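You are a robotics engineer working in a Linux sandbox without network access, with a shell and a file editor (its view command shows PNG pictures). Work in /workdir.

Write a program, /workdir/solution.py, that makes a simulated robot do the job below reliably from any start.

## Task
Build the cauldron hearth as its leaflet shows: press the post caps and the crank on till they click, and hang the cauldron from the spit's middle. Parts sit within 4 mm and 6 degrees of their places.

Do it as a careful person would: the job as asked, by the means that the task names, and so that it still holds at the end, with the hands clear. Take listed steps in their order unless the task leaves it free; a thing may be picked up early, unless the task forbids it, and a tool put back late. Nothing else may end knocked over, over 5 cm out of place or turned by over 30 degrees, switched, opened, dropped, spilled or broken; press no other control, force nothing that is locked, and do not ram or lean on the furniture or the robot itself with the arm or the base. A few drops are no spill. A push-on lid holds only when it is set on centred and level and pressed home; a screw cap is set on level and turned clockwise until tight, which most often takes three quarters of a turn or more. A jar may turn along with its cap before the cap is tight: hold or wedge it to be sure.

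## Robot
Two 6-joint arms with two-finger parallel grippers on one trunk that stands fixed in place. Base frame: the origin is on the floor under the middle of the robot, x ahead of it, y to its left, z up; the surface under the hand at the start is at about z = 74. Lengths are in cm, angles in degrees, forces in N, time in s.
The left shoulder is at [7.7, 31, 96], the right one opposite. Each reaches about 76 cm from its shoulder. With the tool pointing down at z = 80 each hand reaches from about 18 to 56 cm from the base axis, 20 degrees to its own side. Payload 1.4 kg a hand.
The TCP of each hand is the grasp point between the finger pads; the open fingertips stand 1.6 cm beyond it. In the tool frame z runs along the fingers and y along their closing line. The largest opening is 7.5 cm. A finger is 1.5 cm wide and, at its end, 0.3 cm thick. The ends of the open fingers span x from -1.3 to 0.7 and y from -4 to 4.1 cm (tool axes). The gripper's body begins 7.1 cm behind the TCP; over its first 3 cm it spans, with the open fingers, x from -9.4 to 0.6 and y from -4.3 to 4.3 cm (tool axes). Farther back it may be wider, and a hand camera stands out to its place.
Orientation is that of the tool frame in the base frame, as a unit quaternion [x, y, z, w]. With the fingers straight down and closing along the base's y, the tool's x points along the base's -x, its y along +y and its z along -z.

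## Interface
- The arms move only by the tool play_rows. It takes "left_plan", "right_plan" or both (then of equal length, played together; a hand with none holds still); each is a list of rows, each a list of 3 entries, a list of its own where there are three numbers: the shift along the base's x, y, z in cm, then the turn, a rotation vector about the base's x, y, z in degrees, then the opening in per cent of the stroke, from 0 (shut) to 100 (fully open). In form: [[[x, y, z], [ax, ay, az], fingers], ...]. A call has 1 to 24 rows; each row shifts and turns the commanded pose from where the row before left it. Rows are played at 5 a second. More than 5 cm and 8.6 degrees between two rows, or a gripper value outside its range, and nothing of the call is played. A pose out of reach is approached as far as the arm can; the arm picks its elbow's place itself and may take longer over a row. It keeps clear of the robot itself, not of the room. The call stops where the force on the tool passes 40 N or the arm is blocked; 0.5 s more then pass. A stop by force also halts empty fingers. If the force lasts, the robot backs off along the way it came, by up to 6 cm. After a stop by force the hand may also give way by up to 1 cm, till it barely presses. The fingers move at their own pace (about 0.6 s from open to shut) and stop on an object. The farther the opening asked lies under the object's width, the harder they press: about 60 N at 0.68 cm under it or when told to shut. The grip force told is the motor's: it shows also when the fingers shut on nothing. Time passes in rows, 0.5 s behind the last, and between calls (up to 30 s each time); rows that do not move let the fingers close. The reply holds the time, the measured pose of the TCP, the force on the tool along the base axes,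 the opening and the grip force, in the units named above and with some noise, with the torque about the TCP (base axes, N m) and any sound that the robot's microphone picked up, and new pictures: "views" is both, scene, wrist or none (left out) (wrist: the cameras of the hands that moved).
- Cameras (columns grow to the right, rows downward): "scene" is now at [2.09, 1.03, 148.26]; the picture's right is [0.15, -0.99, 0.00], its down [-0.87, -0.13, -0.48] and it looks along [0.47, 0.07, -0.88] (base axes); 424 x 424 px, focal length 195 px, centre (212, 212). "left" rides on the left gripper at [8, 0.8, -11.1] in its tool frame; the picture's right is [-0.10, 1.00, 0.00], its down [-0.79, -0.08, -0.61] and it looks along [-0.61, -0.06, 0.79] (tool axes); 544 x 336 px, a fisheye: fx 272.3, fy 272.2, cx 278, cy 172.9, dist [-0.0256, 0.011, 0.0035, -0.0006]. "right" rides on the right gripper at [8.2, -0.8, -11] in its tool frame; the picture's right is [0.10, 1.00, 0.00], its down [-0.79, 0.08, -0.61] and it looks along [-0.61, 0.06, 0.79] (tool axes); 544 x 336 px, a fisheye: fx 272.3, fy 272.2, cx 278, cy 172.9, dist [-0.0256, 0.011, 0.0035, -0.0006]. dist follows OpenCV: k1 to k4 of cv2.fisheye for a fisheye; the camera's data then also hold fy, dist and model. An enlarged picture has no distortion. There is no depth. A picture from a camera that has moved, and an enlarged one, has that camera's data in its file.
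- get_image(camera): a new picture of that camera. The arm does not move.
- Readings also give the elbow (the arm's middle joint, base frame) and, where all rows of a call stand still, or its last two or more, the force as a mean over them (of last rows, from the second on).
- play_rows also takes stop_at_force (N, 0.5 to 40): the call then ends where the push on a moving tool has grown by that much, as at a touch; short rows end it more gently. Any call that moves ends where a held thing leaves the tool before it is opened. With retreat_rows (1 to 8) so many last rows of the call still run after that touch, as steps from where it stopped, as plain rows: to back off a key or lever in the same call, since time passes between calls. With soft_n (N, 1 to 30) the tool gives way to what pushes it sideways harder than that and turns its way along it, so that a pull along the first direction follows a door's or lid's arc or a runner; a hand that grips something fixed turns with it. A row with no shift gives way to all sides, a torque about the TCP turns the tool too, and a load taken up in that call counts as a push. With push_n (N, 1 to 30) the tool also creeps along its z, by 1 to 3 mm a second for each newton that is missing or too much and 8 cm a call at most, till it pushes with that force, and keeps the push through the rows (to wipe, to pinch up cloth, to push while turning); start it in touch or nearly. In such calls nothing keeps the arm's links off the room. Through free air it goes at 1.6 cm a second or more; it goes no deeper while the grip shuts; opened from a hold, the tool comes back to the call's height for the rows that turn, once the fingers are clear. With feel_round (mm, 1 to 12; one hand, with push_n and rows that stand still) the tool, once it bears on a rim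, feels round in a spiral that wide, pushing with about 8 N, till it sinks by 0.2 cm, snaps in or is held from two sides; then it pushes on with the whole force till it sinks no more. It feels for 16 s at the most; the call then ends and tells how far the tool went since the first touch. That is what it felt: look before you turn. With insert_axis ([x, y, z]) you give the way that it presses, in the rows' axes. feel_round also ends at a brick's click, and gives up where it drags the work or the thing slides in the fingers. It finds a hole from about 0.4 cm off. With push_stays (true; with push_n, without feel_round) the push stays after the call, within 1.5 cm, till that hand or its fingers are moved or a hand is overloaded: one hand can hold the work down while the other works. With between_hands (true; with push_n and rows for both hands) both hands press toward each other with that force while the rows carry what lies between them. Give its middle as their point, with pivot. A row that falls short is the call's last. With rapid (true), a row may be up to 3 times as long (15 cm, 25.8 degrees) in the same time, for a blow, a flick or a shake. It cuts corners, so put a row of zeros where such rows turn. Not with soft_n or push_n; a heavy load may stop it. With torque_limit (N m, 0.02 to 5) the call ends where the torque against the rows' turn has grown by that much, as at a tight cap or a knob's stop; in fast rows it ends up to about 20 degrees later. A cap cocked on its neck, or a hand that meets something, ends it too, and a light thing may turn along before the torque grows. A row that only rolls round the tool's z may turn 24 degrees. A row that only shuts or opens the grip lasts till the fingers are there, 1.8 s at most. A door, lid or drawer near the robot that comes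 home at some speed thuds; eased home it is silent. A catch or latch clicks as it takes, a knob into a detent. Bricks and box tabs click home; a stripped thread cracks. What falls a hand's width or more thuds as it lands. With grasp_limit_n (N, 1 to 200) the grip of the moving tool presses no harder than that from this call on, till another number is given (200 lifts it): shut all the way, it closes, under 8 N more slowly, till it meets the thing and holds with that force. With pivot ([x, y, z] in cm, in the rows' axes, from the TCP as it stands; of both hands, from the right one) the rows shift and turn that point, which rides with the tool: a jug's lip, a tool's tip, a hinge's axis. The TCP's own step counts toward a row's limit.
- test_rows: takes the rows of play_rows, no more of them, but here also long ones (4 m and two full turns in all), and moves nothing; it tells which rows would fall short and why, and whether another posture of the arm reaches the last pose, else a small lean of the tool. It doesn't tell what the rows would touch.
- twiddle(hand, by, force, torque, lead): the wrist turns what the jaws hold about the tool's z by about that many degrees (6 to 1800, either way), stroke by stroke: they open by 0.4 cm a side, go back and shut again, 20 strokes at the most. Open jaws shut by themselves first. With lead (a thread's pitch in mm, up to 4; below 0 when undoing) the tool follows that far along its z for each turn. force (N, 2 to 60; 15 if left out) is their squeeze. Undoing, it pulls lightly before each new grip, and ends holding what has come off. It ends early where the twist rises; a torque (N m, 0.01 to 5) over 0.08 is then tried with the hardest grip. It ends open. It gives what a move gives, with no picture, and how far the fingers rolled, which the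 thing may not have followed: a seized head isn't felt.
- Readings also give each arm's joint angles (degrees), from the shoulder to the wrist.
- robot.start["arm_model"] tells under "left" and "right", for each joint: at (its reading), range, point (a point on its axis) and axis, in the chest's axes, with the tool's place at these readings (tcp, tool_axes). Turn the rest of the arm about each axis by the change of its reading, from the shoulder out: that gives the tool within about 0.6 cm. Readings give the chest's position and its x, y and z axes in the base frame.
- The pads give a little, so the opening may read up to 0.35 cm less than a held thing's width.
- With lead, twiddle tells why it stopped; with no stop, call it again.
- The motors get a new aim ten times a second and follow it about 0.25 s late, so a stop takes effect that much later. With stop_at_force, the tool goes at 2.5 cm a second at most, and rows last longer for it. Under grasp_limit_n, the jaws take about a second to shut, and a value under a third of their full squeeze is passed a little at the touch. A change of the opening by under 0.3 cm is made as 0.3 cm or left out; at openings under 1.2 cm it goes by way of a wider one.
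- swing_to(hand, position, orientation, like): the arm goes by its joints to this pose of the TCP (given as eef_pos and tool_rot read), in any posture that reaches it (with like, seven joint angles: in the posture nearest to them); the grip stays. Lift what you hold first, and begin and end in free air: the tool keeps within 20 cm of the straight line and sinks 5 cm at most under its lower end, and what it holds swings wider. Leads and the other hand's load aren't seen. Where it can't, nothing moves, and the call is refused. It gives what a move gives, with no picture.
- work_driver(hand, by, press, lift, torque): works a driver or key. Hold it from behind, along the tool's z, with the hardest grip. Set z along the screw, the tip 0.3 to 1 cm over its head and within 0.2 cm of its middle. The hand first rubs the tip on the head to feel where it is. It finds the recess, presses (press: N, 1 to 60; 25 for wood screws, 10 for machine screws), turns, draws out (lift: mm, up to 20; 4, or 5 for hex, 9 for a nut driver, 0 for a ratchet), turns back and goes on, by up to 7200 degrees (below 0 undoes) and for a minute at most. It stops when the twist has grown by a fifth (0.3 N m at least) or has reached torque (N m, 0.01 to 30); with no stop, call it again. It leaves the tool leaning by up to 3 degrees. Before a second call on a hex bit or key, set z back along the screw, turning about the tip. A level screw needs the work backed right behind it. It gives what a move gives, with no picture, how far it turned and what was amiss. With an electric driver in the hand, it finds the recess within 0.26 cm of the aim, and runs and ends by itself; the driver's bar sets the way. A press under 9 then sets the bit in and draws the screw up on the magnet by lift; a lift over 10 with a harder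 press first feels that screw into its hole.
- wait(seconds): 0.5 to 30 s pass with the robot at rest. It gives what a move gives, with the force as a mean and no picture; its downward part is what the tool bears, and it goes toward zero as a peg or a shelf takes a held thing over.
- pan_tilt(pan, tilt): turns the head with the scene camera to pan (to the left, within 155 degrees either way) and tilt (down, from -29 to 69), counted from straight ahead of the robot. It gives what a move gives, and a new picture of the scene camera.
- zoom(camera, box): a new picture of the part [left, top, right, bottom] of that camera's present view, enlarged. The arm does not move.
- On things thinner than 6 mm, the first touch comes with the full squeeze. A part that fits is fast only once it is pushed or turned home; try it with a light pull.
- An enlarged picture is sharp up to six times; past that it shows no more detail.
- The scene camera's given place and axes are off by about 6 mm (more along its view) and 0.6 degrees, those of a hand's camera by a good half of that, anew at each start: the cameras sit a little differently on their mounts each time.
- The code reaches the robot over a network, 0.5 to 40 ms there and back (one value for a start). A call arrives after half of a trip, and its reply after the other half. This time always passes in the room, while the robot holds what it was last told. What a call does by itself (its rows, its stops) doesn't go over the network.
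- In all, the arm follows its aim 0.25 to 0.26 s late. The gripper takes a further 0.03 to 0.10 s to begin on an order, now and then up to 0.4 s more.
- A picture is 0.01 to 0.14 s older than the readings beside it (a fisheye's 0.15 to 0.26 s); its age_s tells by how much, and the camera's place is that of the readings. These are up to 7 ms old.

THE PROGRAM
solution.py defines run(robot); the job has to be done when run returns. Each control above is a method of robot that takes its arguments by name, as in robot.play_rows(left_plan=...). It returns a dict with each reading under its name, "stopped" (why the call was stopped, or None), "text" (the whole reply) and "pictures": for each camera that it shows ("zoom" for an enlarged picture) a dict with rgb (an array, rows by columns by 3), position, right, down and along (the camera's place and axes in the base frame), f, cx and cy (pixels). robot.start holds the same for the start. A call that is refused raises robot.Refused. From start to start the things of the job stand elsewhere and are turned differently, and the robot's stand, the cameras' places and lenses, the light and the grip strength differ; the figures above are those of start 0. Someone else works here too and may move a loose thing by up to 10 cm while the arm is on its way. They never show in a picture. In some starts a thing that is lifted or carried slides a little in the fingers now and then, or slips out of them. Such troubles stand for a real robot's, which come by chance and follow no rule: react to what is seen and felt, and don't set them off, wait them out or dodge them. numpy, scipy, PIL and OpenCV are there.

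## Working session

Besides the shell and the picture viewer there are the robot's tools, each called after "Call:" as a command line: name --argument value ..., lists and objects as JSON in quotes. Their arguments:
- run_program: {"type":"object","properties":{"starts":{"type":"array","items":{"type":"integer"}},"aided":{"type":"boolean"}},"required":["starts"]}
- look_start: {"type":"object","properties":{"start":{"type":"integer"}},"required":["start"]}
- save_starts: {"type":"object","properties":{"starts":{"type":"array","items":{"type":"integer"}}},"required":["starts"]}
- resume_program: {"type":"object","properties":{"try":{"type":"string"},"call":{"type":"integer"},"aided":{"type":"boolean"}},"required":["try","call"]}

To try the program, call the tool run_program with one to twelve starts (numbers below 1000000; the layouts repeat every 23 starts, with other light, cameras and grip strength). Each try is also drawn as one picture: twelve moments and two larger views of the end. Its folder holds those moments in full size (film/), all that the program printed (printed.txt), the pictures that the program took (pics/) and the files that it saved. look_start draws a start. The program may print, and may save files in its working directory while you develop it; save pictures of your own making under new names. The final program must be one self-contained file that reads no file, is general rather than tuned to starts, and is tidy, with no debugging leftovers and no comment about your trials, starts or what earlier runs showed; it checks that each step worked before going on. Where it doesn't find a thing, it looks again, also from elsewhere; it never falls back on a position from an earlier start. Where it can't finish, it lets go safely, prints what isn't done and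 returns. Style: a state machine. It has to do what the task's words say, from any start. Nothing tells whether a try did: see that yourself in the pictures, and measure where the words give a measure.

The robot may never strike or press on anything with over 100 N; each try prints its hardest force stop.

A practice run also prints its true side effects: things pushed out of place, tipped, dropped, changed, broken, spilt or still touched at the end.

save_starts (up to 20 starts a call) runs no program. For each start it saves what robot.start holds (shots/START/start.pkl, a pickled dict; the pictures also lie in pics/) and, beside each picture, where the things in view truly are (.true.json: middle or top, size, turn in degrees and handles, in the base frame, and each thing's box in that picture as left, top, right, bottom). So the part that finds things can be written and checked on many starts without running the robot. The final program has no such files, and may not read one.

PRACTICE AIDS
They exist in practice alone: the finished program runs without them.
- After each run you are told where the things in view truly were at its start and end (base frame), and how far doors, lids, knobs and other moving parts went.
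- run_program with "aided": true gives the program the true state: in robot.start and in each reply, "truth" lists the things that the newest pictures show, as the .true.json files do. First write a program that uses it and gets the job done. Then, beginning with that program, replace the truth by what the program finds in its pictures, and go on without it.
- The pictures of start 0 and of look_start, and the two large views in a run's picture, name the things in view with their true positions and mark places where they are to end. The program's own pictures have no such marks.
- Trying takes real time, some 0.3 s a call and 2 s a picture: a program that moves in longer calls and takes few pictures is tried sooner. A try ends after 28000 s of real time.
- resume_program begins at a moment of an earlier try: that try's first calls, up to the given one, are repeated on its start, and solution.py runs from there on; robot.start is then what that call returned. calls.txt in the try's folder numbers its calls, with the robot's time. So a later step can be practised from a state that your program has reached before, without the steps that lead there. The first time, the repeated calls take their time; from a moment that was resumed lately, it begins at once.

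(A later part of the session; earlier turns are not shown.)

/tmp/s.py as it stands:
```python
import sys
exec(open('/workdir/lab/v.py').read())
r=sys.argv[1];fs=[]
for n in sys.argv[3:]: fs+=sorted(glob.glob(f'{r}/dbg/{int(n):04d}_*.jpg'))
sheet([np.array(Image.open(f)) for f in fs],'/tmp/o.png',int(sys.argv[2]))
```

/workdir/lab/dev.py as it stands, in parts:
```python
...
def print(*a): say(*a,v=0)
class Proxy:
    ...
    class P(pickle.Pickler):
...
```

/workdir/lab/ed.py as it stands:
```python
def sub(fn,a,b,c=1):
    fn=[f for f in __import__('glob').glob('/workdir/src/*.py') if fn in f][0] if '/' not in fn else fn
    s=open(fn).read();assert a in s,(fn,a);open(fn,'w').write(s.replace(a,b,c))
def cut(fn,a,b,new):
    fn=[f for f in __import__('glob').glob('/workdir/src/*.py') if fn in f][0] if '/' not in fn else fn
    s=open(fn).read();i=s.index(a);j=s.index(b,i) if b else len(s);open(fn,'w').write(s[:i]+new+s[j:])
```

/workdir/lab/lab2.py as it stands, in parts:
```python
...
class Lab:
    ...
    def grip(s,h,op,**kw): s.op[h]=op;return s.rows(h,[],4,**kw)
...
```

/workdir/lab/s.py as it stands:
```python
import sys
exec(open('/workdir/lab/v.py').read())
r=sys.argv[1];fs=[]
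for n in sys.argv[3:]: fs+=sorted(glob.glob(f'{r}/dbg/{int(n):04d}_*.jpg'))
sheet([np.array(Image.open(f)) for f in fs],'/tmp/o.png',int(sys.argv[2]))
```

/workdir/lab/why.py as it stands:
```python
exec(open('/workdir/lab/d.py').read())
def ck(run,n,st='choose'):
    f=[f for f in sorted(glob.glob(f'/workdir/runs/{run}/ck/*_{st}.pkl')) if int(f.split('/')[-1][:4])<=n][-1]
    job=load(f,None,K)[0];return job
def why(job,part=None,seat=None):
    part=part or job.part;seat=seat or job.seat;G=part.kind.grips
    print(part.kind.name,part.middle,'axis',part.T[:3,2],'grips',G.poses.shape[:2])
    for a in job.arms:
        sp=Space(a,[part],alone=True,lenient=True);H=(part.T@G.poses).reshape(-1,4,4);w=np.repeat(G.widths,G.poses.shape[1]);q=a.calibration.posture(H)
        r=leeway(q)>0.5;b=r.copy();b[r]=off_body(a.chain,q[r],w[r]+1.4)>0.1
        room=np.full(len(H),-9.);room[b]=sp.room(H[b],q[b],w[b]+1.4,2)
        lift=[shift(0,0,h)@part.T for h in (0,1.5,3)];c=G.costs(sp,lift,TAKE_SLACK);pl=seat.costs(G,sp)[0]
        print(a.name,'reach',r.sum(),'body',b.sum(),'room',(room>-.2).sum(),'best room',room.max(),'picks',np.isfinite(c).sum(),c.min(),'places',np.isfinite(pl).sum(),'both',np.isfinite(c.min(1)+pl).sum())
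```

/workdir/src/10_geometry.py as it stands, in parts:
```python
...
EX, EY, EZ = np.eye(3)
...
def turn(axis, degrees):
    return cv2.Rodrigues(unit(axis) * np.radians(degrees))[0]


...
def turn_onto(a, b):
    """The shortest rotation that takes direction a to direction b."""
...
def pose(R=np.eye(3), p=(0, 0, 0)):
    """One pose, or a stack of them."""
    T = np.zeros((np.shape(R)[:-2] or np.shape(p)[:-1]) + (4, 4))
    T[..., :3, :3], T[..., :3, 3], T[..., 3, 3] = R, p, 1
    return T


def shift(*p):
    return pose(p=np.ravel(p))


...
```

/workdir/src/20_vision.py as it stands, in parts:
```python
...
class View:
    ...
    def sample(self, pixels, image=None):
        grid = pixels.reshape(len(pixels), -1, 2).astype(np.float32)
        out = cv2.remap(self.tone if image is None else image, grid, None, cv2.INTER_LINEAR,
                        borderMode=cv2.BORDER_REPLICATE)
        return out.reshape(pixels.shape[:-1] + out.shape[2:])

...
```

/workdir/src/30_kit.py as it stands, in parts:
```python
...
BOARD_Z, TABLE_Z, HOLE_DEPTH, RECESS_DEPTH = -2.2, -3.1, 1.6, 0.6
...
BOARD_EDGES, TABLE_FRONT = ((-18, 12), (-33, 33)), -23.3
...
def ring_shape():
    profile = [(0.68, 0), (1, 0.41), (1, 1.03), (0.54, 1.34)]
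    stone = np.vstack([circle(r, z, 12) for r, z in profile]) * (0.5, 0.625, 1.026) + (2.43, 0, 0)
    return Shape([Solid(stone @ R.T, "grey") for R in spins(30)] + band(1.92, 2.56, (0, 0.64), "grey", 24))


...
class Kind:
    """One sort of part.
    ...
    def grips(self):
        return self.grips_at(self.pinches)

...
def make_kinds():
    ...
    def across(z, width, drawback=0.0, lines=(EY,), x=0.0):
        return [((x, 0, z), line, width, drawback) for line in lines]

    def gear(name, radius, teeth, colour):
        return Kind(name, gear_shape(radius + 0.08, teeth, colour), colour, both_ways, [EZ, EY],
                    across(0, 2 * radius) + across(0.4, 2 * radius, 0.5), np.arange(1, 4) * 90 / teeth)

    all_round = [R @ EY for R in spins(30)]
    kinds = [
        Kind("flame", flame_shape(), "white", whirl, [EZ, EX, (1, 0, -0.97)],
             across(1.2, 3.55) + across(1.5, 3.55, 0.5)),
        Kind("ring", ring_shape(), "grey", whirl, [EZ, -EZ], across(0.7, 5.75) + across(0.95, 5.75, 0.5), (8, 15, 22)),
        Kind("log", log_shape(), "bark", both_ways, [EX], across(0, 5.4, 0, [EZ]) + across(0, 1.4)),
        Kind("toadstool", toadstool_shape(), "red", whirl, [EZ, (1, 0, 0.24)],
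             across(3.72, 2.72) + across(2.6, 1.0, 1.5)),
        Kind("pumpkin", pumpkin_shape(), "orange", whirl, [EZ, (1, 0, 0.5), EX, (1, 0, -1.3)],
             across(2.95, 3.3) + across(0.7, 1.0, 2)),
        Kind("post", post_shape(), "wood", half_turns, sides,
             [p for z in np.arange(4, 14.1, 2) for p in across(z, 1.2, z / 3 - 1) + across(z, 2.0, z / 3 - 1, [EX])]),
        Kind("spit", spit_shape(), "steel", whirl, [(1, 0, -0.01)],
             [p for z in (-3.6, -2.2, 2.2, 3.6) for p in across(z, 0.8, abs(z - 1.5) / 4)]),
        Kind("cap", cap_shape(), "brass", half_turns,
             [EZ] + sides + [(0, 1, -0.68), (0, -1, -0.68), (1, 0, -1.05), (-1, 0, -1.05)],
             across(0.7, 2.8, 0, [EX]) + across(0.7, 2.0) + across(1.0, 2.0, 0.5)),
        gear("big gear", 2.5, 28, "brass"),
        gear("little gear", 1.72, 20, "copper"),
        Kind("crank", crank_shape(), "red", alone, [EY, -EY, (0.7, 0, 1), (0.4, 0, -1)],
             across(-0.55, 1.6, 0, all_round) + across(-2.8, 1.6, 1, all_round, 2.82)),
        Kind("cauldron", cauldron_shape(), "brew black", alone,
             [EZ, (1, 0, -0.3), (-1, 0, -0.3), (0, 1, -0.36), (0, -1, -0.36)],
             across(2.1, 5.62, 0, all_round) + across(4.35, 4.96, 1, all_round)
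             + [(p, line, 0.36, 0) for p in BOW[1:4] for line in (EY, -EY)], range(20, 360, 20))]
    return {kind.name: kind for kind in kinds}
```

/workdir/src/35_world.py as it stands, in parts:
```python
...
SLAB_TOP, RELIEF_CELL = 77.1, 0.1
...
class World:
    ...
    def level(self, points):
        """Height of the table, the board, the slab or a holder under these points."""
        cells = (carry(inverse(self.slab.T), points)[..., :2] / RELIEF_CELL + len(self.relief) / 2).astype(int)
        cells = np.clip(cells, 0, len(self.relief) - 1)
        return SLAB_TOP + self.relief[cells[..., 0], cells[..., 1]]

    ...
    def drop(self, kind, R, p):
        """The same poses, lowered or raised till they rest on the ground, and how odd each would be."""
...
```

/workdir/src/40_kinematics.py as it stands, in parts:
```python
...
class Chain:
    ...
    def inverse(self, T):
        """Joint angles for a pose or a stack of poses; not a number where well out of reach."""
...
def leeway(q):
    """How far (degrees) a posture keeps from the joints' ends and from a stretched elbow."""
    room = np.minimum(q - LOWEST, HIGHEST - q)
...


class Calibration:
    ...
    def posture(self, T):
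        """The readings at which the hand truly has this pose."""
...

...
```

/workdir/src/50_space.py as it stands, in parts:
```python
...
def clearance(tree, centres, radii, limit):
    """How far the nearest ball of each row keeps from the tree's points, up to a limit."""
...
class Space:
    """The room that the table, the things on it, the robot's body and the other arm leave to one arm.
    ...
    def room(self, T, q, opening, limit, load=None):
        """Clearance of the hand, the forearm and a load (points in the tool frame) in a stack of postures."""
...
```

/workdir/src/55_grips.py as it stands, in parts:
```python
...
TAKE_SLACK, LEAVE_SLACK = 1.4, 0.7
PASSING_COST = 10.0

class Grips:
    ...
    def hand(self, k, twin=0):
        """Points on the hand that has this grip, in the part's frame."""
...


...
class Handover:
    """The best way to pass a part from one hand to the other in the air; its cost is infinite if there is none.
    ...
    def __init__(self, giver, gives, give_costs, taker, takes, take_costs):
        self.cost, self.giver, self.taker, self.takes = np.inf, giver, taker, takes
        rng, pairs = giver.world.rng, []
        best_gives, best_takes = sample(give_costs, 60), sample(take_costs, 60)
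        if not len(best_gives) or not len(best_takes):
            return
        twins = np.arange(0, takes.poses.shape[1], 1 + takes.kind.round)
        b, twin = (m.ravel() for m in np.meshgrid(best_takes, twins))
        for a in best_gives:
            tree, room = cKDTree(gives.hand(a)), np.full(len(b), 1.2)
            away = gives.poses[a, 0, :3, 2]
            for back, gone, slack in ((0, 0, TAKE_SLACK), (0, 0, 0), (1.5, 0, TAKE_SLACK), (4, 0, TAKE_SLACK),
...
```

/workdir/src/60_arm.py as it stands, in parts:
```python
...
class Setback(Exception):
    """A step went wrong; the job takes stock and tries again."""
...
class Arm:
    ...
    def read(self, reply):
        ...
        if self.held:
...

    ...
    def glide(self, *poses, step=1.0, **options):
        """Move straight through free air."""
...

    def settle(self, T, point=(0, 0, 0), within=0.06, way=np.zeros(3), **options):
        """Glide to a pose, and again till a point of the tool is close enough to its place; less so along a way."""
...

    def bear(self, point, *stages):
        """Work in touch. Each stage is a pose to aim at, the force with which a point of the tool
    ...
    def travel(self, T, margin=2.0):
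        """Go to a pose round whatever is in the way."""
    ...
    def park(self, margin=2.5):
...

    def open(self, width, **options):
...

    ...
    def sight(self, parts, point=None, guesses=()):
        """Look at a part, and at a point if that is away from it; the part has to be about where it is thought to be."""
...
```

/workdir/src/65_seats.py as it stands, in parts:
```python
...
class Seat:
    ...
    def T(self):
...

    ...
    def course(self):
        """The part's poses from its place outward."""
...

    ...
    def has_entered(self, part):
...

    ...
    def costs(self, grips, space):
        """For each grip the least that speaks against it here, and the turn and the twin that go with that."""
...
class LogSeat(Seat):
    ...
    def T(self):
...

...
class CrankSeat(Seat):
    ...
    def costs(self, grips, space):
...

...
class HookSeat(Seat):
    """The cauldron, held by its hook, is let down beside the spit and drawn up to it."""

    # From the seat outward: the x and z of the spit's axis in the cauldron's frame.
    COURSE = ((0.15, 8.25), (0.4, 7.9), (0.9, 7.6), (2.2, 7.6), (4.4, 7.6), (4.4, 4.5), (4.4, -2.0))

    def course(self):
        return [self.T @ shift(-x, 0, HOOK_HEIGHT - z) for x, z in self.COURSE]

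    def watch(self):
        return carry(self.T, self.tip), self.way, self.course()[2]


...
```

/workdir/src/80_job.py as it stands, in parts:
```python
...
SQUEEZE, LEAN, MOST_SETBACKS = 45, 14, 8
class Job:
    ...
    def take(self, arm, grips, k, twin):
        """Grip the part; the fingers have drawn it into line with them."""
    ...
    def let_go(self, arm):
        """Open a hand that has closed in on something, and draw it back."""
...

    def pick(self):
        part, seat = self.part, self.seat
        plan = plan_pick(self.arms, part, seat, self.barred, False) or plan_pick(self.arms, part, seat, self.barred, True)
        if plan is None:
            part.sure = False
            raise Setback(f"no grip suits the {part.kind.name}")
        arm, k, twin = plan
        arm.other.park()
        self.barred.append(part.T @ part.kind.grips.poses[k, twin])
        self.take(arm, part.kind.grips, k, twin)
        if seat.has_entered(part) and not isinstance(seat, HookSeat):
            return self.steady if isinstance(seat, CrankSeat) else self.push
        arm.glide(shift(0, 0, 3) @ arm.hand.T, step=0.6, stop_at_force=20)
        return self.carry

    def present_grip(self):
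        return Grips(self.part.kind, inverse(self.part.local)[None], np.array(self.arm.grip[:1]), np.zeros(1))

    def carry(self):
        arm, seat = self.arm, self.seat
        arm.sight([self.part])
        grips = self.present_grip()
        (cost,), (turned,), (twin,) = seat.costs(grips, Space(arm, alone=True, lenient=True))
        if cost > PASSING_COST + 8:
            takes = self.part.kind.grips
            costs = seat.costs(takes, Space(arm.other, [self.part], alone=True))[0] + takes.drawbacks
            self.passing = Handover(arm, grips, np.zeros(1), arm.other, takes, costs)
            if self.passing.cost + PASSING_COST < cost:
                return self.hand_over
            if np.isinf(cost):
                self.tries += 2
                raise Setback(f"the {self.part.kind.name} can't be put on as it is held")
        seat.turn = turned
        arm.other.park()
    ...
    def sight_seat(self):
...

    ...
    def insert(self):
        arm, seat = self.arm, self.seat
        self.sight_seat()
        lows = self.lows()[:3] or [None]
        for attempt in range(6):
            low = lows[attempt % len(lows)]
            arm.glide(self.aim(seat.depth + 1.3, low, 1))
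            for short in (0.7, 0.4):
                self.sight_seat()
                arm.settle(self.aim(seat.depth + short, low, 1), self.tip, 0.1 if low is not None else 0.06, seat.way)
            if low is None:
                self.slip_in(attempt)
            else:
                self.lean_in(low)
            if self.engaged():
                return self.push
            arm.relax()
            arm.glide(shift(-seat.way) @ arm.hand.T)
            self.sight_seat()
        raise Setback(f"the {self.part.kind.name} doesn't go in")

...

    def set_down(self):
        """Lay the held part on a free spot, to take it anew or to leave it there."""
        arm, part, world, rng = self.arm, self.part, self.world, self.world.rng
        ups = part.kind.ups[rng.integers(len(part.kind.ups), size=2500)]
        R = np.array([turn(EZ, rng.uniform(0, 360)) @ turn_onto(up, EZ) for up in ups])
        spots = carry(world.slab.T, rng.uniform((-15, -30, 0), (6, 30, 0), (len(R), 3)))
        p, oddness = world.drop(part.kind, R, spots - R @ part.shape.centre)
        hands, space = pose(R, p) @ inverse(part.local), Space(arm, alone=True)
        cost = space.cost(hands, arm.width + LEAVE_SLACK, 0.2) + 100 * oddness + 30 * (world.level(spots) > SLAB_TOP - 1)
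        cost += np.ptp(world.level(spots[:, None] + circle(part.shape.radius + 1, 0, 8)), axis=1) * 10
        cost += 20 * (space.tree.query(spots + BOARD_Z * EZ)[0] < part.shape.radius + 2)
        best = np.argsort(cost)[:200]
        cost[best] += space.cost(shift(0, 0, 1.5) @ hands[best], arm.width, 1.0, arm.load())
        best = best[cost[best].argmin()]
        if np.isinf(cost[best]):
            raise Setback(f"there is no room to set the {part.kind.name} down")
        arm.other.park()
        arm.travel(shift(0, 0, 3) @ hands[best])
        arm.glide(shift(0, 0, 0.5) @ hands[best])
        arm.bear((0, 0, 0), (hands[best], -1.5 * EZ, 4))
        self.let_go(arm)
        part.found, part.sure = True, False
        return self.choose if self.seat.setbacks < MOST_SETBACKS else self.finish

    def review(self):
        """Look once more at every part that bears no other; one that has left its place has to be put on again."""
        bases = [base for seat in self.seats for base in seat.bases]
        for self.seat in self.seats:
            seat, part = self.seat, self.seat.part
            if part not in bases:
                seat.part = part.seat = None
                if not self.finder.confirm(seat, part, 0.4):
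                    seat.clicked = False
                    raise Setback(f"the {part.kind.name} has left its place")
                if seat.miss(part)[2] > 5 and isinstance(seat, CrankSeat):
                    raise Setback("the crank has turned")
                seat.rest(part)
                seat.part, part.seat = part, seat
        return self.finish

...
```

View /tmp/o.png

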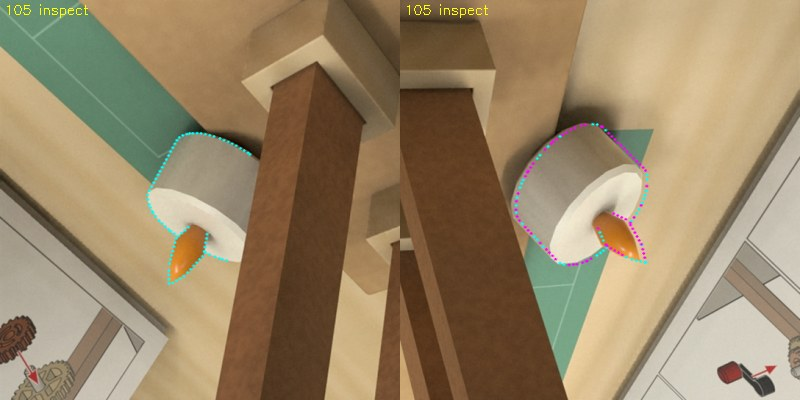

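```bash
cd /workdir; cat > lab/mc.py <<'E'
exec(open('/workdir/lab/why.py').read())
import sys,time
job=ck('031_start47',105);w=job.world;rng=np.random.default_rng(1)
loose=[p for p in w.parts if p.kind.name in('cauldron','pumpkin','toadstool','cap','flame','ring')]
for p in loose: p.found=False
REG={'flame':(5,30),'ring':(28,48),'cauldron':(12,30),'pumpkin':(-30,-10),'toadstool':(-34,-12),'cap':(5,47)}
def scene(name,lying=0.15):
    part=[p for p in loose if p.kind.name==name][0];kind=part.kind
    for p in loose: p.found=False
    while True:
        w.slab.T=shift(rng.choice([43.3,48.3]),rng.choice([-3,2,7,12]),SLAB_TOP)
        spot=carry(w.slab.T,(rng.uniform(-21,15),rng.uniform(*REG[name]),0))
        up=kind.rests[0] if rng.random()>lying else kind.ups[rng.integers(len(kind.ups))]
        R=(turn(EZ,rng.uniform(0,360))@turn_onto(up,EZ))[None]
        p,odd=w.drop(kind,R,spot-R@kind.shape.centre);part.T=pose(R[0],p[0])
        lv=w.level(carry(part.T,kind.skin.points))
        if lv.max()>SLAB_TOP+BOARD_Z+.1: continue
        if Space(job.arms[0],[part],alone=True).tree.query(carry(part.T,kind.shape.dots))[0].min()>0.5: break
    part.found=True;return part,up
if __name__=='__main__' and len(sys.argv)>2:
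  for name in sys.argv[2:]:
    bad=[];t=time.time();N=int(sys.argv[1]);tight=0
    for i in range(N):
        part,up=scene(name);lift=[shift(0,0,h)@part.T for h in (0,1.5,3)]
        for len_ in (False,True):
            ok=any(np.isfinite(part.kind.grips.costs(Space(a,[part],alone=True,lenient=len_),lift,TAKE_SLACK).min()) for a in job.arms[::1 if part.local[1,3]>0 else -1])
            if ok: break
        tight+=ok and len_
        if not ok: bad.append('(%.0f,%.0f|%.0f,%.0f%s)'%(*carry(part.local,part.shape.centre)[:2],*w.slab.T[:2,3],'' if up[2]>.99 else ' L'))
    print(name,part.kind.grips.poses.shape[:2],'bad',len(bad),'tight',tight,'of',N,'%.1fs'%((time.time()-t)/N),' '.join(bad[:14]))
E
(python3 lab/mc.py 150 flame ring cauldron &  python3 lab/mc.py 150 cap pumpkin toadstool; wait)
```

```text
0 flame (216, 24) bad 6 tight 2 of 150 0.6s (12,26|43,2) (15,23|48,-3) (12,26|48,7) (14,28|48,-3 L) (11,28|48,2 L) (13,29|48,12)
0 ring (216, 24) bad 3 tight 1 of 150 0.2s (13,31|48,2) (13,30|48,-3) (13,29|48,7)
0 cauldron (2228, 1) bad 3 tight 0 of 150 0.4s (14,27|48,-3) (13,24|48,12) (14,30|48,12)
0 cap (324, 2) bad 10 tight 8 of 150 0.1s (11,23|43,-3) (12,34|48,7) (14,17|48,-3) (12,27|48,12) (9,19|48,-3) (-7,15|43,-3 L) (13,30|43,12) (11,43|48,2 L) (14,22|43,12) (13,25|43,-3 L)
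0 pumpkin (143, 24) bad 0 tight 0 of 150 0.9s
0 toadstool (131, 24) bad 0 tight 0 of 150 0.9s
```

```bash
cd /workdir; cat > /tmp/e.py <<'E'
exec(open('/workdir/lab/ed.py').read())
sub('30_kit','''             across(1.2, 3.55) + across(1.5, 3.55, 0.5)),''','''             across(1.2, 3.55) + across(1.5, 3.55, 0.5) + across(2.6, 0.9, 4)),''')
sub('30_kit','''        Kind("ring", ring_shape(), "grey", whirl, [EZ, -EZ], across(0.7, 5.75) + across(0.95, 5.75, 0.5), (8, 15, 22)),''',
'''        Kind("ring", ring_shape(), "grey", whirl, [EZ, -EZ],
             across(0.7, 5.75) + across(0.95, 5.75, 0.5) + across(0.75, 1.0, 4, [EX], 2.43), (8, 15, 22)),''')
sub('30_kit','''across(1.0, 2.0, 0.5)),
        gear(''','''across(1.0, 2.0, 0.5) + across(1.0, 2.8, 0.5, [EX])
             + across(1.85, 0.86, 6, all_round[:6])),
        gear(''')
E
python3 /tmp/e.py; (python3 lab/mc.py 150 flame ring &  python3 lab/mc.py 150 cap; wait)
```

```text
0 cap (438, 2) bad 8 tight 6 of 150 0.1s (11,23|43,-3) (12,34|48,7) (14,17|48,-3) (12,27|48,12) (-7,15|43,-3 L) (13,30|43,12) (11,43|48,2 L) (13,25|43,-3 L)
0 flame (219, 24) bad 6 tight 1 of 150 0.6s (12,26|43,2) (15,23|48,-3) (12,26|48,7) (14,28|48,-3 L) (11,28|48,2 L) (13,29|48,12)
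0 ring (218, 24) bad 2 tight 1 of 150 0.2s (13,30|48,-3) (13,29|48,7)
```

```bash
cd /workdir; cat > /tmp/e.py <<'E'
exec(open('/workdir/lab/ed.py').read())
sub('30_kit','across(2.6, 0.9, 4)','across(2.95, 0.9, 4)')
E
python3 /tmp/e.py; cat > /tmp/a.py <<'E'
exec(open('/workdir/lab/why.py').read())
job=ck('031_start47',105);w=job.world;part=job.part;G=part.kind.grips;a=job.arms[0]
sp=Space(a,[part],alone=True,lenient=True);n=G.poses.shape[1]
W=np.repeat(G.widths,n);S=np.repeat(G.stand_offs,n);P=G.poses.reshape(-1,4,4)
for slack in (1.4,.7):
  out=[]
  for up,back,sl in ((0,0,slack),(0,.5,slack),(0,1,slack),(1.5,0,0),(3,0,0)):
    H=shift(0,0,up)@part.T@P@pose(p=np.outer(back*S,-EZ));q=a.calibration.posture(H);ok=leeway(q)>.5;r=np.full(len(H),-9.);r[ok]=sp.room(H[ok],q[ok],W[ok]+sl,2);out.append(r)
  out=np.array(out).T
  for i in np.argsort(-out.min(1))[:4]: H=part.T@P[i];print(slack,W[i],out[i],'z',H[:3,2],'y',H[:3,1],'spare',leeway(a.calibration.posture(H)))
E
python3 /tmp/a.py
```

```text
0 1.40 0.90 [-0.94 -0.63 -0.65 -0.94 -0.88] z [0.36 0.31 -0.88] y [-0.36 0.92 0.18] spare 7.03
0 1.40 0.90 [-0.89 -0.43 -1.03 0.17 0.17] z [0.41 -0.08 -0.91] y [0.11 0.99 -0.04] spare 15.17
0 1.40 0.90 [-1.01 -1.07 -0.31 -0.97 -1.01] z [0.27 -0.68 -0.69] y [0.71 0.62 -0.33] spare 8.21
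0 1.40 0.90 [-1.06 -0.92 -0.25 -1.1 -1.06] z [0.27 -0.68 -0.69] y [0.71 0.62 -0.33] spare 8.33
0 0.70 0.90 [-0.94 -0.63 -0.65 -0.94 -0.88] z [0.36 0.31 -0.88] y [-0.36 0.92 0.18] spare 7.03
0 0.70 0.90 [-0.89 -0.43 -1.03 0.17 0.17] z [0.41 -0.08 -0.91] y [0.11 0.99 -0.04] spare 15.17
0 0.70 0.90 [-1.01 -1.07 -0.31 -0.97 -1.01] z [0.27 -0.68 -0.69] y [0.71 0.62 -0.33] spare 8.21
0 0.70 0.90 [-1.06 -0.92 -0.25 -1.1 -1.06] z [0.27 -0.68 -0.69] y [0.71 0.62 -0.33] spare 8.33
```

```bash
cd /workdir; sed -i 's/np.argsort(-out.min(1))\[:4\]/np.argsort(-out[:,0])[:7]/' /tmp/a.py; python3 /tmp/a.py; python3 - <<'E'
import pickle,sys
exec(open('/workdir/lab/why.py').read())
job=ck('031_start47',105);w=job.world
for p in w.parts: print(p.kind.name,carry(p.local,p.shape.centre).round(1),p.found)
E
```

```text
0 1.40 0.90 [0.31 -0.37 -1.14 0.29 0.29] z [0.28 -0.45 -0.85] y [0.54 0.8 -0.25] spare 6.43
0 1.40 3.55 [0.04 -0.54 -1.22 0.07 0.05] z [0.28 -0.45 -0.85] y [0.54 0.8 -0.25] spare 9.69
0 1.40 3.55 [-0.08 -0.71 -1.42 -0.07 -0.08] z [0.28 -0.45 -0.85] y [0.54 0.8 -0.25] spare 9.46
0 1.40 3.55 [-0.08 -0.88 -1.25 -0.08 -0.07] z [0.28 -0.45 -0.85] y [0.54 0.8 -0.25] spare 10.28
0 1.40 3.55 [-0.11 -0.73 -1.42 -0.12 -0.12] z [0.28 -0.45 -0.85] y [0.54 0.8 -0.25] spare 10.04
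0 1.40 3.55 [-0.2 -0.49 -1.5 -0.23 -0.24] z [0.28 -0.45 -0.85] y [0.54 0.8 -0.25] spare 9.09
0 1.40 3.55 [-0.28 -0.5 -1.38 -0.3 -0.26] z [0.28 -0.45 -0.85] y [0.54 0.8 -0.25] spare 9.68
0 0.70 0.90 [0.31 -0.37 -1.14 0.29 0.29] z [0.28 -0.45 -0.85] y [0.54 0.8 -0.25] spare 6.43
0 0.70 3.55 [0.04 -0.54 -1.22 0.07 0.05] z [0.28 -0.45 -0.85] y [0.54 0.8 -0.25] spare 9.69
0 0.70 3.55 [-0.08 -0.71 -1.42 -0.07 -0.08] z [0.28 -0.45 -0.85] y [0.54 0.8 -0.25] spare 9.46
0 0.70 3.55 [-0.08 -0.88 -1.25 -0.08 -0.07] z [0.28 -0.45 -0.85] y [0.54 0.8 -0.25] spare 10.28
0 0.70 3.55 [-0.11 -0.73 -1.42 -0.12 -0.12] z [0.28 -0.45 -0.85] y [0.54 0.8 -0.25] spare 10.04
0 0.70 3.55 [-0.2 -0.49 -1.5 -0.23 -0.24] z [0.28 -0.45 -0.85] y [0.54 0.8 -0.25] spare 9.09
0 0.70 3.55 [-0.28 -0.5 -1.38 -0.3 -0.26] z [0.28 -0.45 -0.85] y [0.54 0.8 -0.25] spare 9.68
0 post [7.8 30. 5.9] True
0 post [7.8 24.2 5.9] True
0 spit [-3.5 -30. -0.6] True
0 crank [-1.1 -21. -1.4] True
0 big gear [ 7. -23.9 0.3] True
0 little gear [ 7. -18.4 -0.5] True
0 log [-13.8 9.5 -1.5] True
0 log [-13.8 0. -1.5] True
0 log [-13.8 -9.5 -1.5] True
0 cauldron [-5.8 27. 2.8] True
0 pumpkin [-16.9 17.1 0.1] True
0 toadstool [-7.6 -16.3 0.2] True
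0 cap [-19.2 23.5 -1.5] True
0 cap [-10.4 33.9 -2.2] True
0 flame [13.4 26.5 -0.5] True
0 ring [-7. 44.3 -2.3] True
```

```bash
cd /workdir; cat > src/68_plan.py <<'E'
def pick_costs(arm, part, lenient=False, but=()):
    """What speaks against each grip and twin for lifting a part from where it lies."""
    grips, lift = part.kind.grips, [shift(0, 0, h) @ part.T for h in (0, 1.5, 3)]
    space = Space(arm, [part, *but], alone=True, lenient=lenient)
    return grips.costs(space, lift, TAKE_SLACK) + grips.drawbacks[:, None]


def plan_pick(arms, part, seat, barred, lenient):
    """The arm, the grip and its twin with which a part is best taken to its seat; None if there are none.

    On its way the part may be passed to the other hand, or set down and taken anew.
    barred are the hand poses that have been tried in vain."""
    grips, picks, places, plans = part.kind.grips, {}, {}, []
    for arm in arms:
        picks[arm] = pick_costs(arm, part, lenient)
        for T in barred:
            picks[arm] += 4 * (np.abs(part.T @ grips.poses - T).max((2, 3)) < 0.6)
        places[arm] = seat.costs(grips, Space(arm, [part], alone=True, lenient=lenient))[0]
    anew = min(cost.min() for cost in places.values()) + SET_DOWN_COST * (1 + len(barred))
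    for arm in arms:
        total = picks[arm].min(1) + np.minimum(places[arm], anew)
        plans.append((total.min(), arm, total.argmin()))
    for arm in arms:
        if picks[arm].min() + places[arm.other].min() + PASSING_COST < min(plan[0] for plan in plans):
            passing = Handover(arm, grips, picks[arm].min(1), arm.other, grips, places[arm.other] + grips.drawbacks)
            plans.append((passing.cost + PASSING_COST, arm, passing.give))
    cost, arm, k = min(plans, key=lambda plan: plan[0])
    return (arm, k, picks[arm][k].argmin()) if np.isfinite(cost) else None


def in_the_way(arms, part):
    """The loose part that most hinders the hands from getting at another one; None if there is none near."""
    tree, hindrances = cKDTree(carry(part.T, part.shape.dots)), []
    for other in arms[0].world.parts:
        distance = tree.query(carry(other.T, other.shape.dots))[0].min()
        if other.found and other is not part and not other.seat and distance < 8:
            hindrances.append((min(pick_costs(arm, part, but=[other]).min() for arm in arms), distance, other))
    return min(hindrances, key=lambda h: h[:2], default=[None])[-1]


def plan_set_down(arm, seat):
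    """The pose in which a hand best lays its part on the board, to be taken to a seat later; None if there is none."""
    part, world, rng = arm.held, arm.world, arm.world.rng
    kind, held, space = part.kind, part.local, Space(arm, alone=True)
    ups = kind.rests[rng.integers(len(kind.rests), size=4000)]
    twins = kind.twins[rng.integers(len(kind.twins), size=len(ups))]
    R = np.array([turn(EZ, rng.uniform(0, 360)) @ turn_onto(up, EZ) for up in ups]) @ twins
    spots = carry(world.slab.T, rng.uniform((-15, -30, 0), (9, 30, 0), (len(R), 3)))
    poses = pose(R, world.drop(kind, R, spots - R @ kind.shape.centre)[0])
    dots = carry(poses, kind.shape.dots[::len(kind.shape.dots) // 40])
    x, y, _ = np.moveaxis(carry(inverse(world.slab.T), dots), -1, 0)
    inside = np.min([np.minimum(v - low, high - v) for v, (low, high) in zip((x, y), BOARD_EDGES)], (0, 2))
    room = clearance(space.tree, dots, np.zeros(dots.shape[1]), 6.0)
    free = (inside > 1) & (room > 1.2) & (world.level(dots).max(1) < SLAB_TOP + BOARD_Z + 0.1)
    poses, hands = poses[free], poses[free] @ inverse(held)
    cost = space.cost(hands, arm.width + LEAVE_SLACK, 0.1) - 0.5 * room[free]
    cost += 2 * (carry(poses, kind.shape.centre)[:, 2] - SLAB_TOP)
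    cost += space.cost(hands @ shift(0, 0, -arm.grip[1]), arm.width + LEAVE_SLACK, 0.7)
    choice = sample(cost, 24)
    places = {a: seat.costs(kind.grips, Space(a, [part], alone=True, lenient=True))[0] for a in (arm, arm.other)}
    for i in choice:
        part.T = poses[i]
        cost[i] += min(PASSING_COST + 20, *((pick_costs(a, part).min(1) + place).min() for a, place in places.items()))
    part.local = held
    return hands[choice[cost[choice].argmin()]] if len(choice) else None


E
cat > /tmp/e.py <<'E'
exec(open('/workdir/lab/ed.py').read())
sub('55_grips','PASSING_COST = 10.0','PASSING_COST, SET_DOWN_COST = 10.0, 22.0')
sub('55_grips','''        self.cost, self.giver, self.taker, self.takes = np.inf, giver, taker, takes
''','''        self.cost, self.giver, self.taker, self.takes = np.inf, giver, taker, takes
        self.give = self.offer = self.take = None
''')
cut('80_job','    def pick(self):','    def present_grip','''    def pick(self):
        part, seat = self.part, self.seat
        plan = plan_pick(self.arms, part, seat, self.barred, False)
        if plan is None and (hindrance := in_the_way(self.arms, part)):
            self.part = hindrance
            return self.clear_away
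        plan = plan or plan_pick(self.arms, part, seat, self.barred, True)
        if plan is None:
            part.sure = False
            raise Setback(f"no grip suits the {part.kind.name}")
        arm, k, twin = plan
        arm.other.park()
        self.barred.append(part.T @ part.kind.grips.poses[k, twin])
        self.take(arm, part.kind.grips, k, twin)
        if seat.has_entered(part) and not isinstance(seat, HookSeat):
            return self.steady if isinstance(seat, CrankSeat) else self.push
        arm.glide(shift(0, 0, 3) @ arm.hand.T, step=0.6, stop_at_force=20)
        return self.carry

    def clear_away(self):
        """Take up a part that keeps the hands from the one whose turn it is."""
        part = self.part
        self.seat.setbacks += 1
        arm, cost = min(((arm, pick_costs(arm, part, True)) for arm in self.arms), key=lambda c: c[1].min())
        if np.isinf(cost.min()):
            raise Setback(f"the {part.kind.name} is in the way")
        arm.other.park()
        self.take(arm, part.kind.grips, *np.unravel_index(cost.argmin(), cost.shape))
        self.tries = 2
        arm.glide(shift(0, 0, 3) @ arm.hand.T, step=0.6, stop_at_force=20)
        return self.set_down

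''')
cut('80_job','    def set_down(self):','    def review','''    def set_down(self):
        """Lay the held part on a free spot, to take it anew or to leave it there."""
        arm, part = self.arm, self.part
        arm.sight([part])
        T = plan_set_down(arm, next(seat for seat in self.seats if seat.kind is part.kind and not seat.part))
        if T is None:
            raise Setback(f"there is no room to set the {part.kind.name} down")
        lying = T @ part.local
        arm.other.park()
        arm.travel(shift(0, 0, 3) @ T)
        arm.sight([part])
        T = lying @ inverse(part.local)
        arm.glide(shift(0, 0, 0.5) @ T)
        arm.bear(carry(part.local, part.shape.centre), (T, -1.5 * EZ, 4))
        self.let_go(arm)
        part.found, part.sure = True, False
        return self.choose if self.seat.setbacks < MOST_SETBACKS else self.finish

''')
sub('65_seats','COURSE = ((0.15, 8.25), (0.4, 7.9)','COURSE = ((-0.25, 8.3), (0.3, 7.95)')
sub('80_job','''            self.sight_seat()
        return self.release

    def release''','''            self.sight_seat()
        self.arm.settle(self.seat.course()[0] @ inverse(self.part.local), self.tip, 0.12, self.seat.T[:3, 0])
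        return self.release

    def release''')
E
python3 /tmp/e.py; cat > /tmp/a.py <<'E'
exec(open('/workdir/lab/why.py').read())
import time
job=ck('031_start47',105);w=job.world;part=job.part;t=time.time()
print(plan_pick(job.arms,part,job.seat,[],False));h=in_the_way(job.arms,part);print(h.kind.name,h.local[:3,3],[pick_costs(a,part,but=[h]).min() for a in job.arms],time.time()-t)
a=job.arms[0];c=pick_costs(a,h,True);k,tw=np.unravel_index(c.argmin(),c.shape);G=h.kind.grips;print(c.min(),(h.T@G.poses[k,tw])[:3,2],G.poses[k,tw][:3,3])
a.held=h;h.parent=a.hand;h.local=inverse(G.poses[k,tw]);a.grip=(G.widths[k],G.stand_offs[k]);a.width=G.widths[k]
T=plan_set_down(a,job.seats[7]);print(time.time()-t);L=inverse(w.slab.T)@T@h.local;print(carry(L,h.shape.centre),L[:3,2],T[:3,2])
job=ck('031_start52',2000);w=job.world;part=job.part;t=time.time()
a,k,tw=plan_pick(job.arms,part,job.seat,[],False);G=part.kind.grips;print(a.name,G.widths[k],(part.T@G.poses[k,tw])[:3,2],time.time()-t);h=part
a.held=h;h.parent=a.hand;h.local=inverse(G.poses[k,tw]);a.grip=(G.widths[k],G.stand_offs[k]);a.width=G.widths[k]
T=plan_set_down(a,job.seat);print(time.time()-t);L=inverse(w.slab.T)@T@h.local;print(carry(L,h.shape.centre),L[:3,2],T[:3,2])
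E
python3 /tmp/a.py
```

```text
0 None
0 post [7.8 24.2 -2.2] [np.float64(1.7112390939801112), np.float64(inf)] 2.84
0 2.31 [0.64 0. -0.77] [-0. 0.58 8.69]
0 6.36Traceback (most recent call last):
  File "/tmp/a.py", line 7, in <module>
    T=plan_set_down(a,job.seats[7]);print(time.time()-t);L=inverse(w.slab.T)@T@h.local;print(carry(L,h.shape.centre),L[:3,2],T[:3,2])
                                                           ~~~~~~~~~~~~~~~~~^~
ValueError: matmul: Input operand 1 does not have enough dimensions (has 0, gufunc core with signature (n?,k),(k,m?)->(n?,m?) requires 1)
```

```bash
cd /workdir; awk '$1>=560 && $1<=720' runs/031_start46/full.txt | grep -v "  > \| cal " | cut -c1-130 | awk 'NR<=22 || !/ at /' | head -75
```

```text
560 see big gear [0.9 0.88 1. ] h 0.07 p 0.07 0.2 e [-0.06 -0.05 0.16] tilt 90.0/90 ray -1.0%
560 miss [0. 0. 0.36]
560 placed big gear miss [0. 0. 0.36] true off [0.1 0. -0.2] 743s
560 - choose 0s
560 plan little gear right w 3.44 pad [-0.3 0. 0.6] z [0. 0.6 -0.8] off 3.00
564 see little gear [0. 0.93] h 0.01 p 0.01 0.3 e [-0.06 -0.13 0.03] tilt 90.5/90 ray -0.3%
566 see little gear [0. 0.92] h 0.20 p 0.11 0.4 e [0.01 -0.05 0.06] tilt 90.5/90 ray -0.5%
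573 setback: the fingers missed the little gear
576 - recover 3s
580 inspect little gear True [0.09 0.63] [56. -16.6 76.6] e [0.02 0.07 -0.13] tilt 90.1/90 ray 0.7%
580 - choose 8s
580 plan little gear right w 3.44 pad [-0.3 0. 0.5] z [0. 0.2 -1.] off 4.50
584 see little gear [0. 0.92] h 0.00 p 0.00 0.2 e [-0.08 -0.03 -0.06] tilt 89.9/90 ray 0.4%
586 see little gear [0. 0.91] h 0.16 p 0.08 0.3 e [-0.05 0.04 -0.03] tilt 90.0/90 ray 0.1%
596 - pick 15s
597 see little gear [0. 0.92] h 0.00 p 0.19 1.8 e [-0.06 -0.09 -0.01] tilt 90.3/90 ray 0.3%
599 - carry 7s
600 see little gear [0. 0.94 0.96] h 0.10 p 0.04 0.1 e [-0. 0.05 0.1] tilt 89.9/90 ray -0.3%
601 at [-0.18 -3.35 -0.38] [-0.4 -0. 0.2] F [-0.7 -0.4 0.5] w 3.48
602 see little gear [0. 0.94 0.98] h 0.13 p 0.00 0.0 e [-0.15 0.15 0.1] tilt 90.6/89 ray -1.5%
603 at [-0.08 -2.7 -0.2] [-0.3 0. 0.4] F [-0.2 -0.5 -1.6] w 3.48
604 at [-0.04 -2.71 -0.16] [0.1 0. -0.1] F [0. -0.6 -0.6] w 3.48
608 see little gear [0. 0.94 0.99] h 0.10 p 0.00 0.0 e [-0.24 0.06 0.12] tilt 90.1/90 ray -1.8%
622 see little gear [0. 0.94 0.93] h 0.08 p 0.01 0.0 e [-0.18 0. 0.13] tilt 90.8/89 ray -1.3%
624 see little gear [0. 0.93 0.99] h 0.13 p 0.01 0.0 e [-0.27 0. 0.16] tilt 90.1/90 ray -1.9%
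630 see little gear [0. 0.94 0.99] h 0.03 p 0.00 0.0 e [-0.31 0.13 0.15] tilt 90.0/90 ray -2.4%
645 see little gear [0. 0.93 0.88] h 0.11 p 0.00 0.1 e [-0.21 0.07 0.1] tilt 90.0/90 ray -1.6%
647 see little gear [0. 0.94 0.99] h 0.10 p 0.00 0.0 e [-0.35 0.02 0.15] tilt 90.1/90 ray -2.4%
650 see little gear [0. 0.93 0.99] h 0.07 p 0.00 0.0 e [-0.41 0.3 0.15] tilt 90.2/90 ray -3.5%
662 see little gear [0. 0.92 0.81] h 0.14 p 0.00 0.1 e [-0.26 0.03 0.13] tilt 89.9/90 ray -1.8%
664 see little gear [0. 0.94 0.99] h 0.11 p 0.01 0.1 e [-0.35 0.06 0.2] tilt 89.7/90 ray -2.6%
666 see little gear [0. 0.94 0.99] h 0.05 p 0.00 0.0 e [-0.42 0.21 0.16] tilt 90.0/90 ray -3.4%
679 see little gear [0. 0.94 0.88] h 0.11 p 0.01 0.1 e [-0.21 0.02 0.1] tilt 90.1/90 ray -1.4%
681 see little gear [0. 0.93 0.99] h 0.11 p 0.00 0.0 e [-0.27 0.1 0.11] tilt 90.2/90 ray -2.1%
687 see little gear [0. 0.94 0.99] h 0.03 p 0.00 0.0 e [-0.36 0.17 0.12] tilt 90.0/90 ray -2.8%
699 see little gear [0. 0.96 0.84] h 0.11 p 0.01 0.1 e [-0.3 0.06 0.11] tilt 90.4/90 ray -2.2%
701 see little gear [0. 0.94 0.99] h 0.08 p 0.01 0.0 e [-0.34 0.12 0.13] tilt 90.0/90 ray -2.6%
704 see little gear [0. 0.94 0.99] h 0.09 p 0.00 0.0 e [-0.36 0.25 0.14] tilt 90.3/90 ray -3.1%
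716 see little gear [0. 0.95 0.9] h 0.14 p 0.00 0.1 e [-0.23 0.03 0.13] tilt 90.6/89 ray -1.7%
716 setback: the little gear doesn't go in
719 - recover 2s
720 see little gear [0. 0.93] h 0.00 p 0.01 0.0 e [-0.28 0.08 0.09] tilt 90.2/90 ray -2.0%
```

```bash
cd /workdir; python3 lab/s.py runs/031_start46 5 600 602 608 630 650 704; grep -v "  > \| cal " runs/031_start46/full.txt | awk '$1>=601 && $1<=622' | grep " at " | cut -c1-100;  awk '$1>=840 && $1<=900' runs/031_start46/full.txt | grep -v "  > \| cal \| at " | cut -c1-130 | head -20; grep "see big gear" runs/031_start46/full.txt | tail -7 | cut -c1-130
```

```text
601 at [-0.18 -3.35 -0.38] [-0.4 -0. 0.2] F [-0.7 -0.4 0.5] w 3.48
603 at [-0.08 -2.7 -0.2] [-0.3 0. 0.4] F [-0.2 -0.5 -1.6] w 3.48
604 at [-0.04 -2.71 -0.16] [0.1 0. -0.1] F [0. -0.6 -0.6] w 3.48
605 at [-0.03 -2.65 -0.06] [-0. 0. 0.1] F [0. 0. -0.7] w 3.48
606 at [-0.02 -2.6 0.14] [0.1 0. 0.1] F [-0.5 -0.2 -0.6] w 3.48
607 at [0.06 -2.73 -0.05] [0. -0. -0.2] F [-0.6 -0. -0.] w 3.48
609 at [0.05 -2.38 0.08] [0. -0. -0.1] F [-0.3 -0.3 0.3] w 3.48
610 at [0.04 -2.32 0.08] [0.1 0. 0.] F [-0.5 -0.3 -0.3] w 3.48
611 at [0.05 -2.32 0.08] [0. -0. -0.1] F [-0.4 0. -0.3] w 3.48
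612 at [0.04 -2.33 0.04] [0. -0. -0.1] F [0. -0. -1.1] w 3.48
613 at [0.11 -0.8 -0.09] [-0.4 -0. -0.8] F [-0.1 -1.6 -0.] w 3.48
614 at [0.08 -0.71 -0.09] [-0.3 -0. -0.7] F [-0.5 -2. -0.] w 3.48
615 at [0.19 -0.68 -0.08] [-0. -0. -0.8] F [0.2 -1.8 -0.2] w 3.48
616 at [-0.01 -0.71 -0.52] [-0.3 -0. -0.6] F [-0.7 -1.7 -1.2] w 3.48
617 at [0.32 -0.69 0.38] [0.7 0. -0.9] F [-0.4 -1.9 0.9] w 3.48
618 at [0.03 -0.74 -0.87] [-0.6 -0. -0.7] F [0.2 -1.5 -1.] w 3.48
619 at [0.07 -0.7 -0.52] [-0.5 -0. -0.8] F [-0.2 -1.8 -0.3] w 3.48
620 at [0.15 -1.07 -0.8] [-0.8 -0. -1.5] F [-0.1 -0.6 -0.5] w 3.48
621 at [0.27 -2.06 -0.75] [-0.6 -0. -1.7] F [0.5 0.7 -1.2] w 3.48
842 - recover 2s
849 - set_down 18s
853 inspect little gear True [0.22 0.93] [35.5 -1.1 76.6] e [-0.04 -0.04 0.01] tilt 90.1/90 ray -0.1%
853 - choose 6s
853 plan little gear right w 3.44 pad [0.2 0. 0.7] z [-0.2 0.7 -0.6] off 3.00
857 see little gear [0. 0.93] h 0.00 p 0.00 0.4 e [-0.06 0.03 -0. ] tilt 91.2/90 ray 0.2%
859 see little gear [0. 0.94] h 0.16 p 0.10 0.0 e [-0.13 0.1 -0.01] tilt 91.2/90 ray 0.8%
864 - pick 14s
865 see little gear [0. 0.91] h 0.00 p 0.03 0.7 e [-0.01 0.11 0.02] tilt 90.5/90 ray 0.7%
866 - carry 3s
867 see little gear [0.99 0.88 0. ] h 0.03 p 0.01 0.2 e [0.04 0.04 0. ] tilt 90.2/90 ray 0.2%
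869 see little gear [0.98 0.88 0.63] h 0.05 p 0.03 0.1 e [0.01 0.18 -0.05] tilt 89.8/91 ray 1.2%
874 see little gear [0.85 0.88 0. ] h 0.03 p 0.00 0.3 e [0.08 0.07 0.02] tilt 89.9/91 ray 0.5%
880 - insert 10s
883 - push 4s
886 - release 4s
887 see little gear [0.87 0.61 0.66] h 0.04 p 0.06 0.2 e [0.12 -0.06 0.03] tilt 90.3/90 ray -0.3%
887 miss [-0.1 0.14 1.99]
887 placed little gear miss [-0.1 0.14 1.99] true off [-0.1 0.2 -0.2] 1118s
887 - choose 0s
532 see big gear [0. 0.88] h 0.06 p 0.04 0.2 e [-0.13 0.11 0.09] tilt 90.1/90 ray -0.8%
541 see big gear [0. 0.88] h 0.00 p 0.20 0.6 e [-0.06 -0.03 0.12] tilt 90.3/90 ray -0.5%
545 see big gear [0.91 0.89 0.96] h 0.07 p 0.02 0.1 e [-0.04 -0.03 0.1] tilt 90.0/90 ray -0.7%
547 see big gear [0.88 0.87 0.93] h 0.06 p 0.00 0.0 e [0.02 -0.11 0.13] tilt 89.6/90 ray -1.1%
550 see big gear [0.93 0.87 0.91] h 0.11 p 0.01 0.1 e [0.05 -0.06 0.09] tilt 90.0/90 ray -0.6%
560 see big gear [0.9 0.88 1. ] h 0.07 p 0.07 0.2 e [-0.06 -0.05 0.16] tilt 90.0/90 ray -1.0%
1038 see big gear [0.79 0.85 0.99] h 0.09 p 0.15 1.5 e [0.03 -0.14 0.14] tilt 90.1/90 ray -0.7%
```

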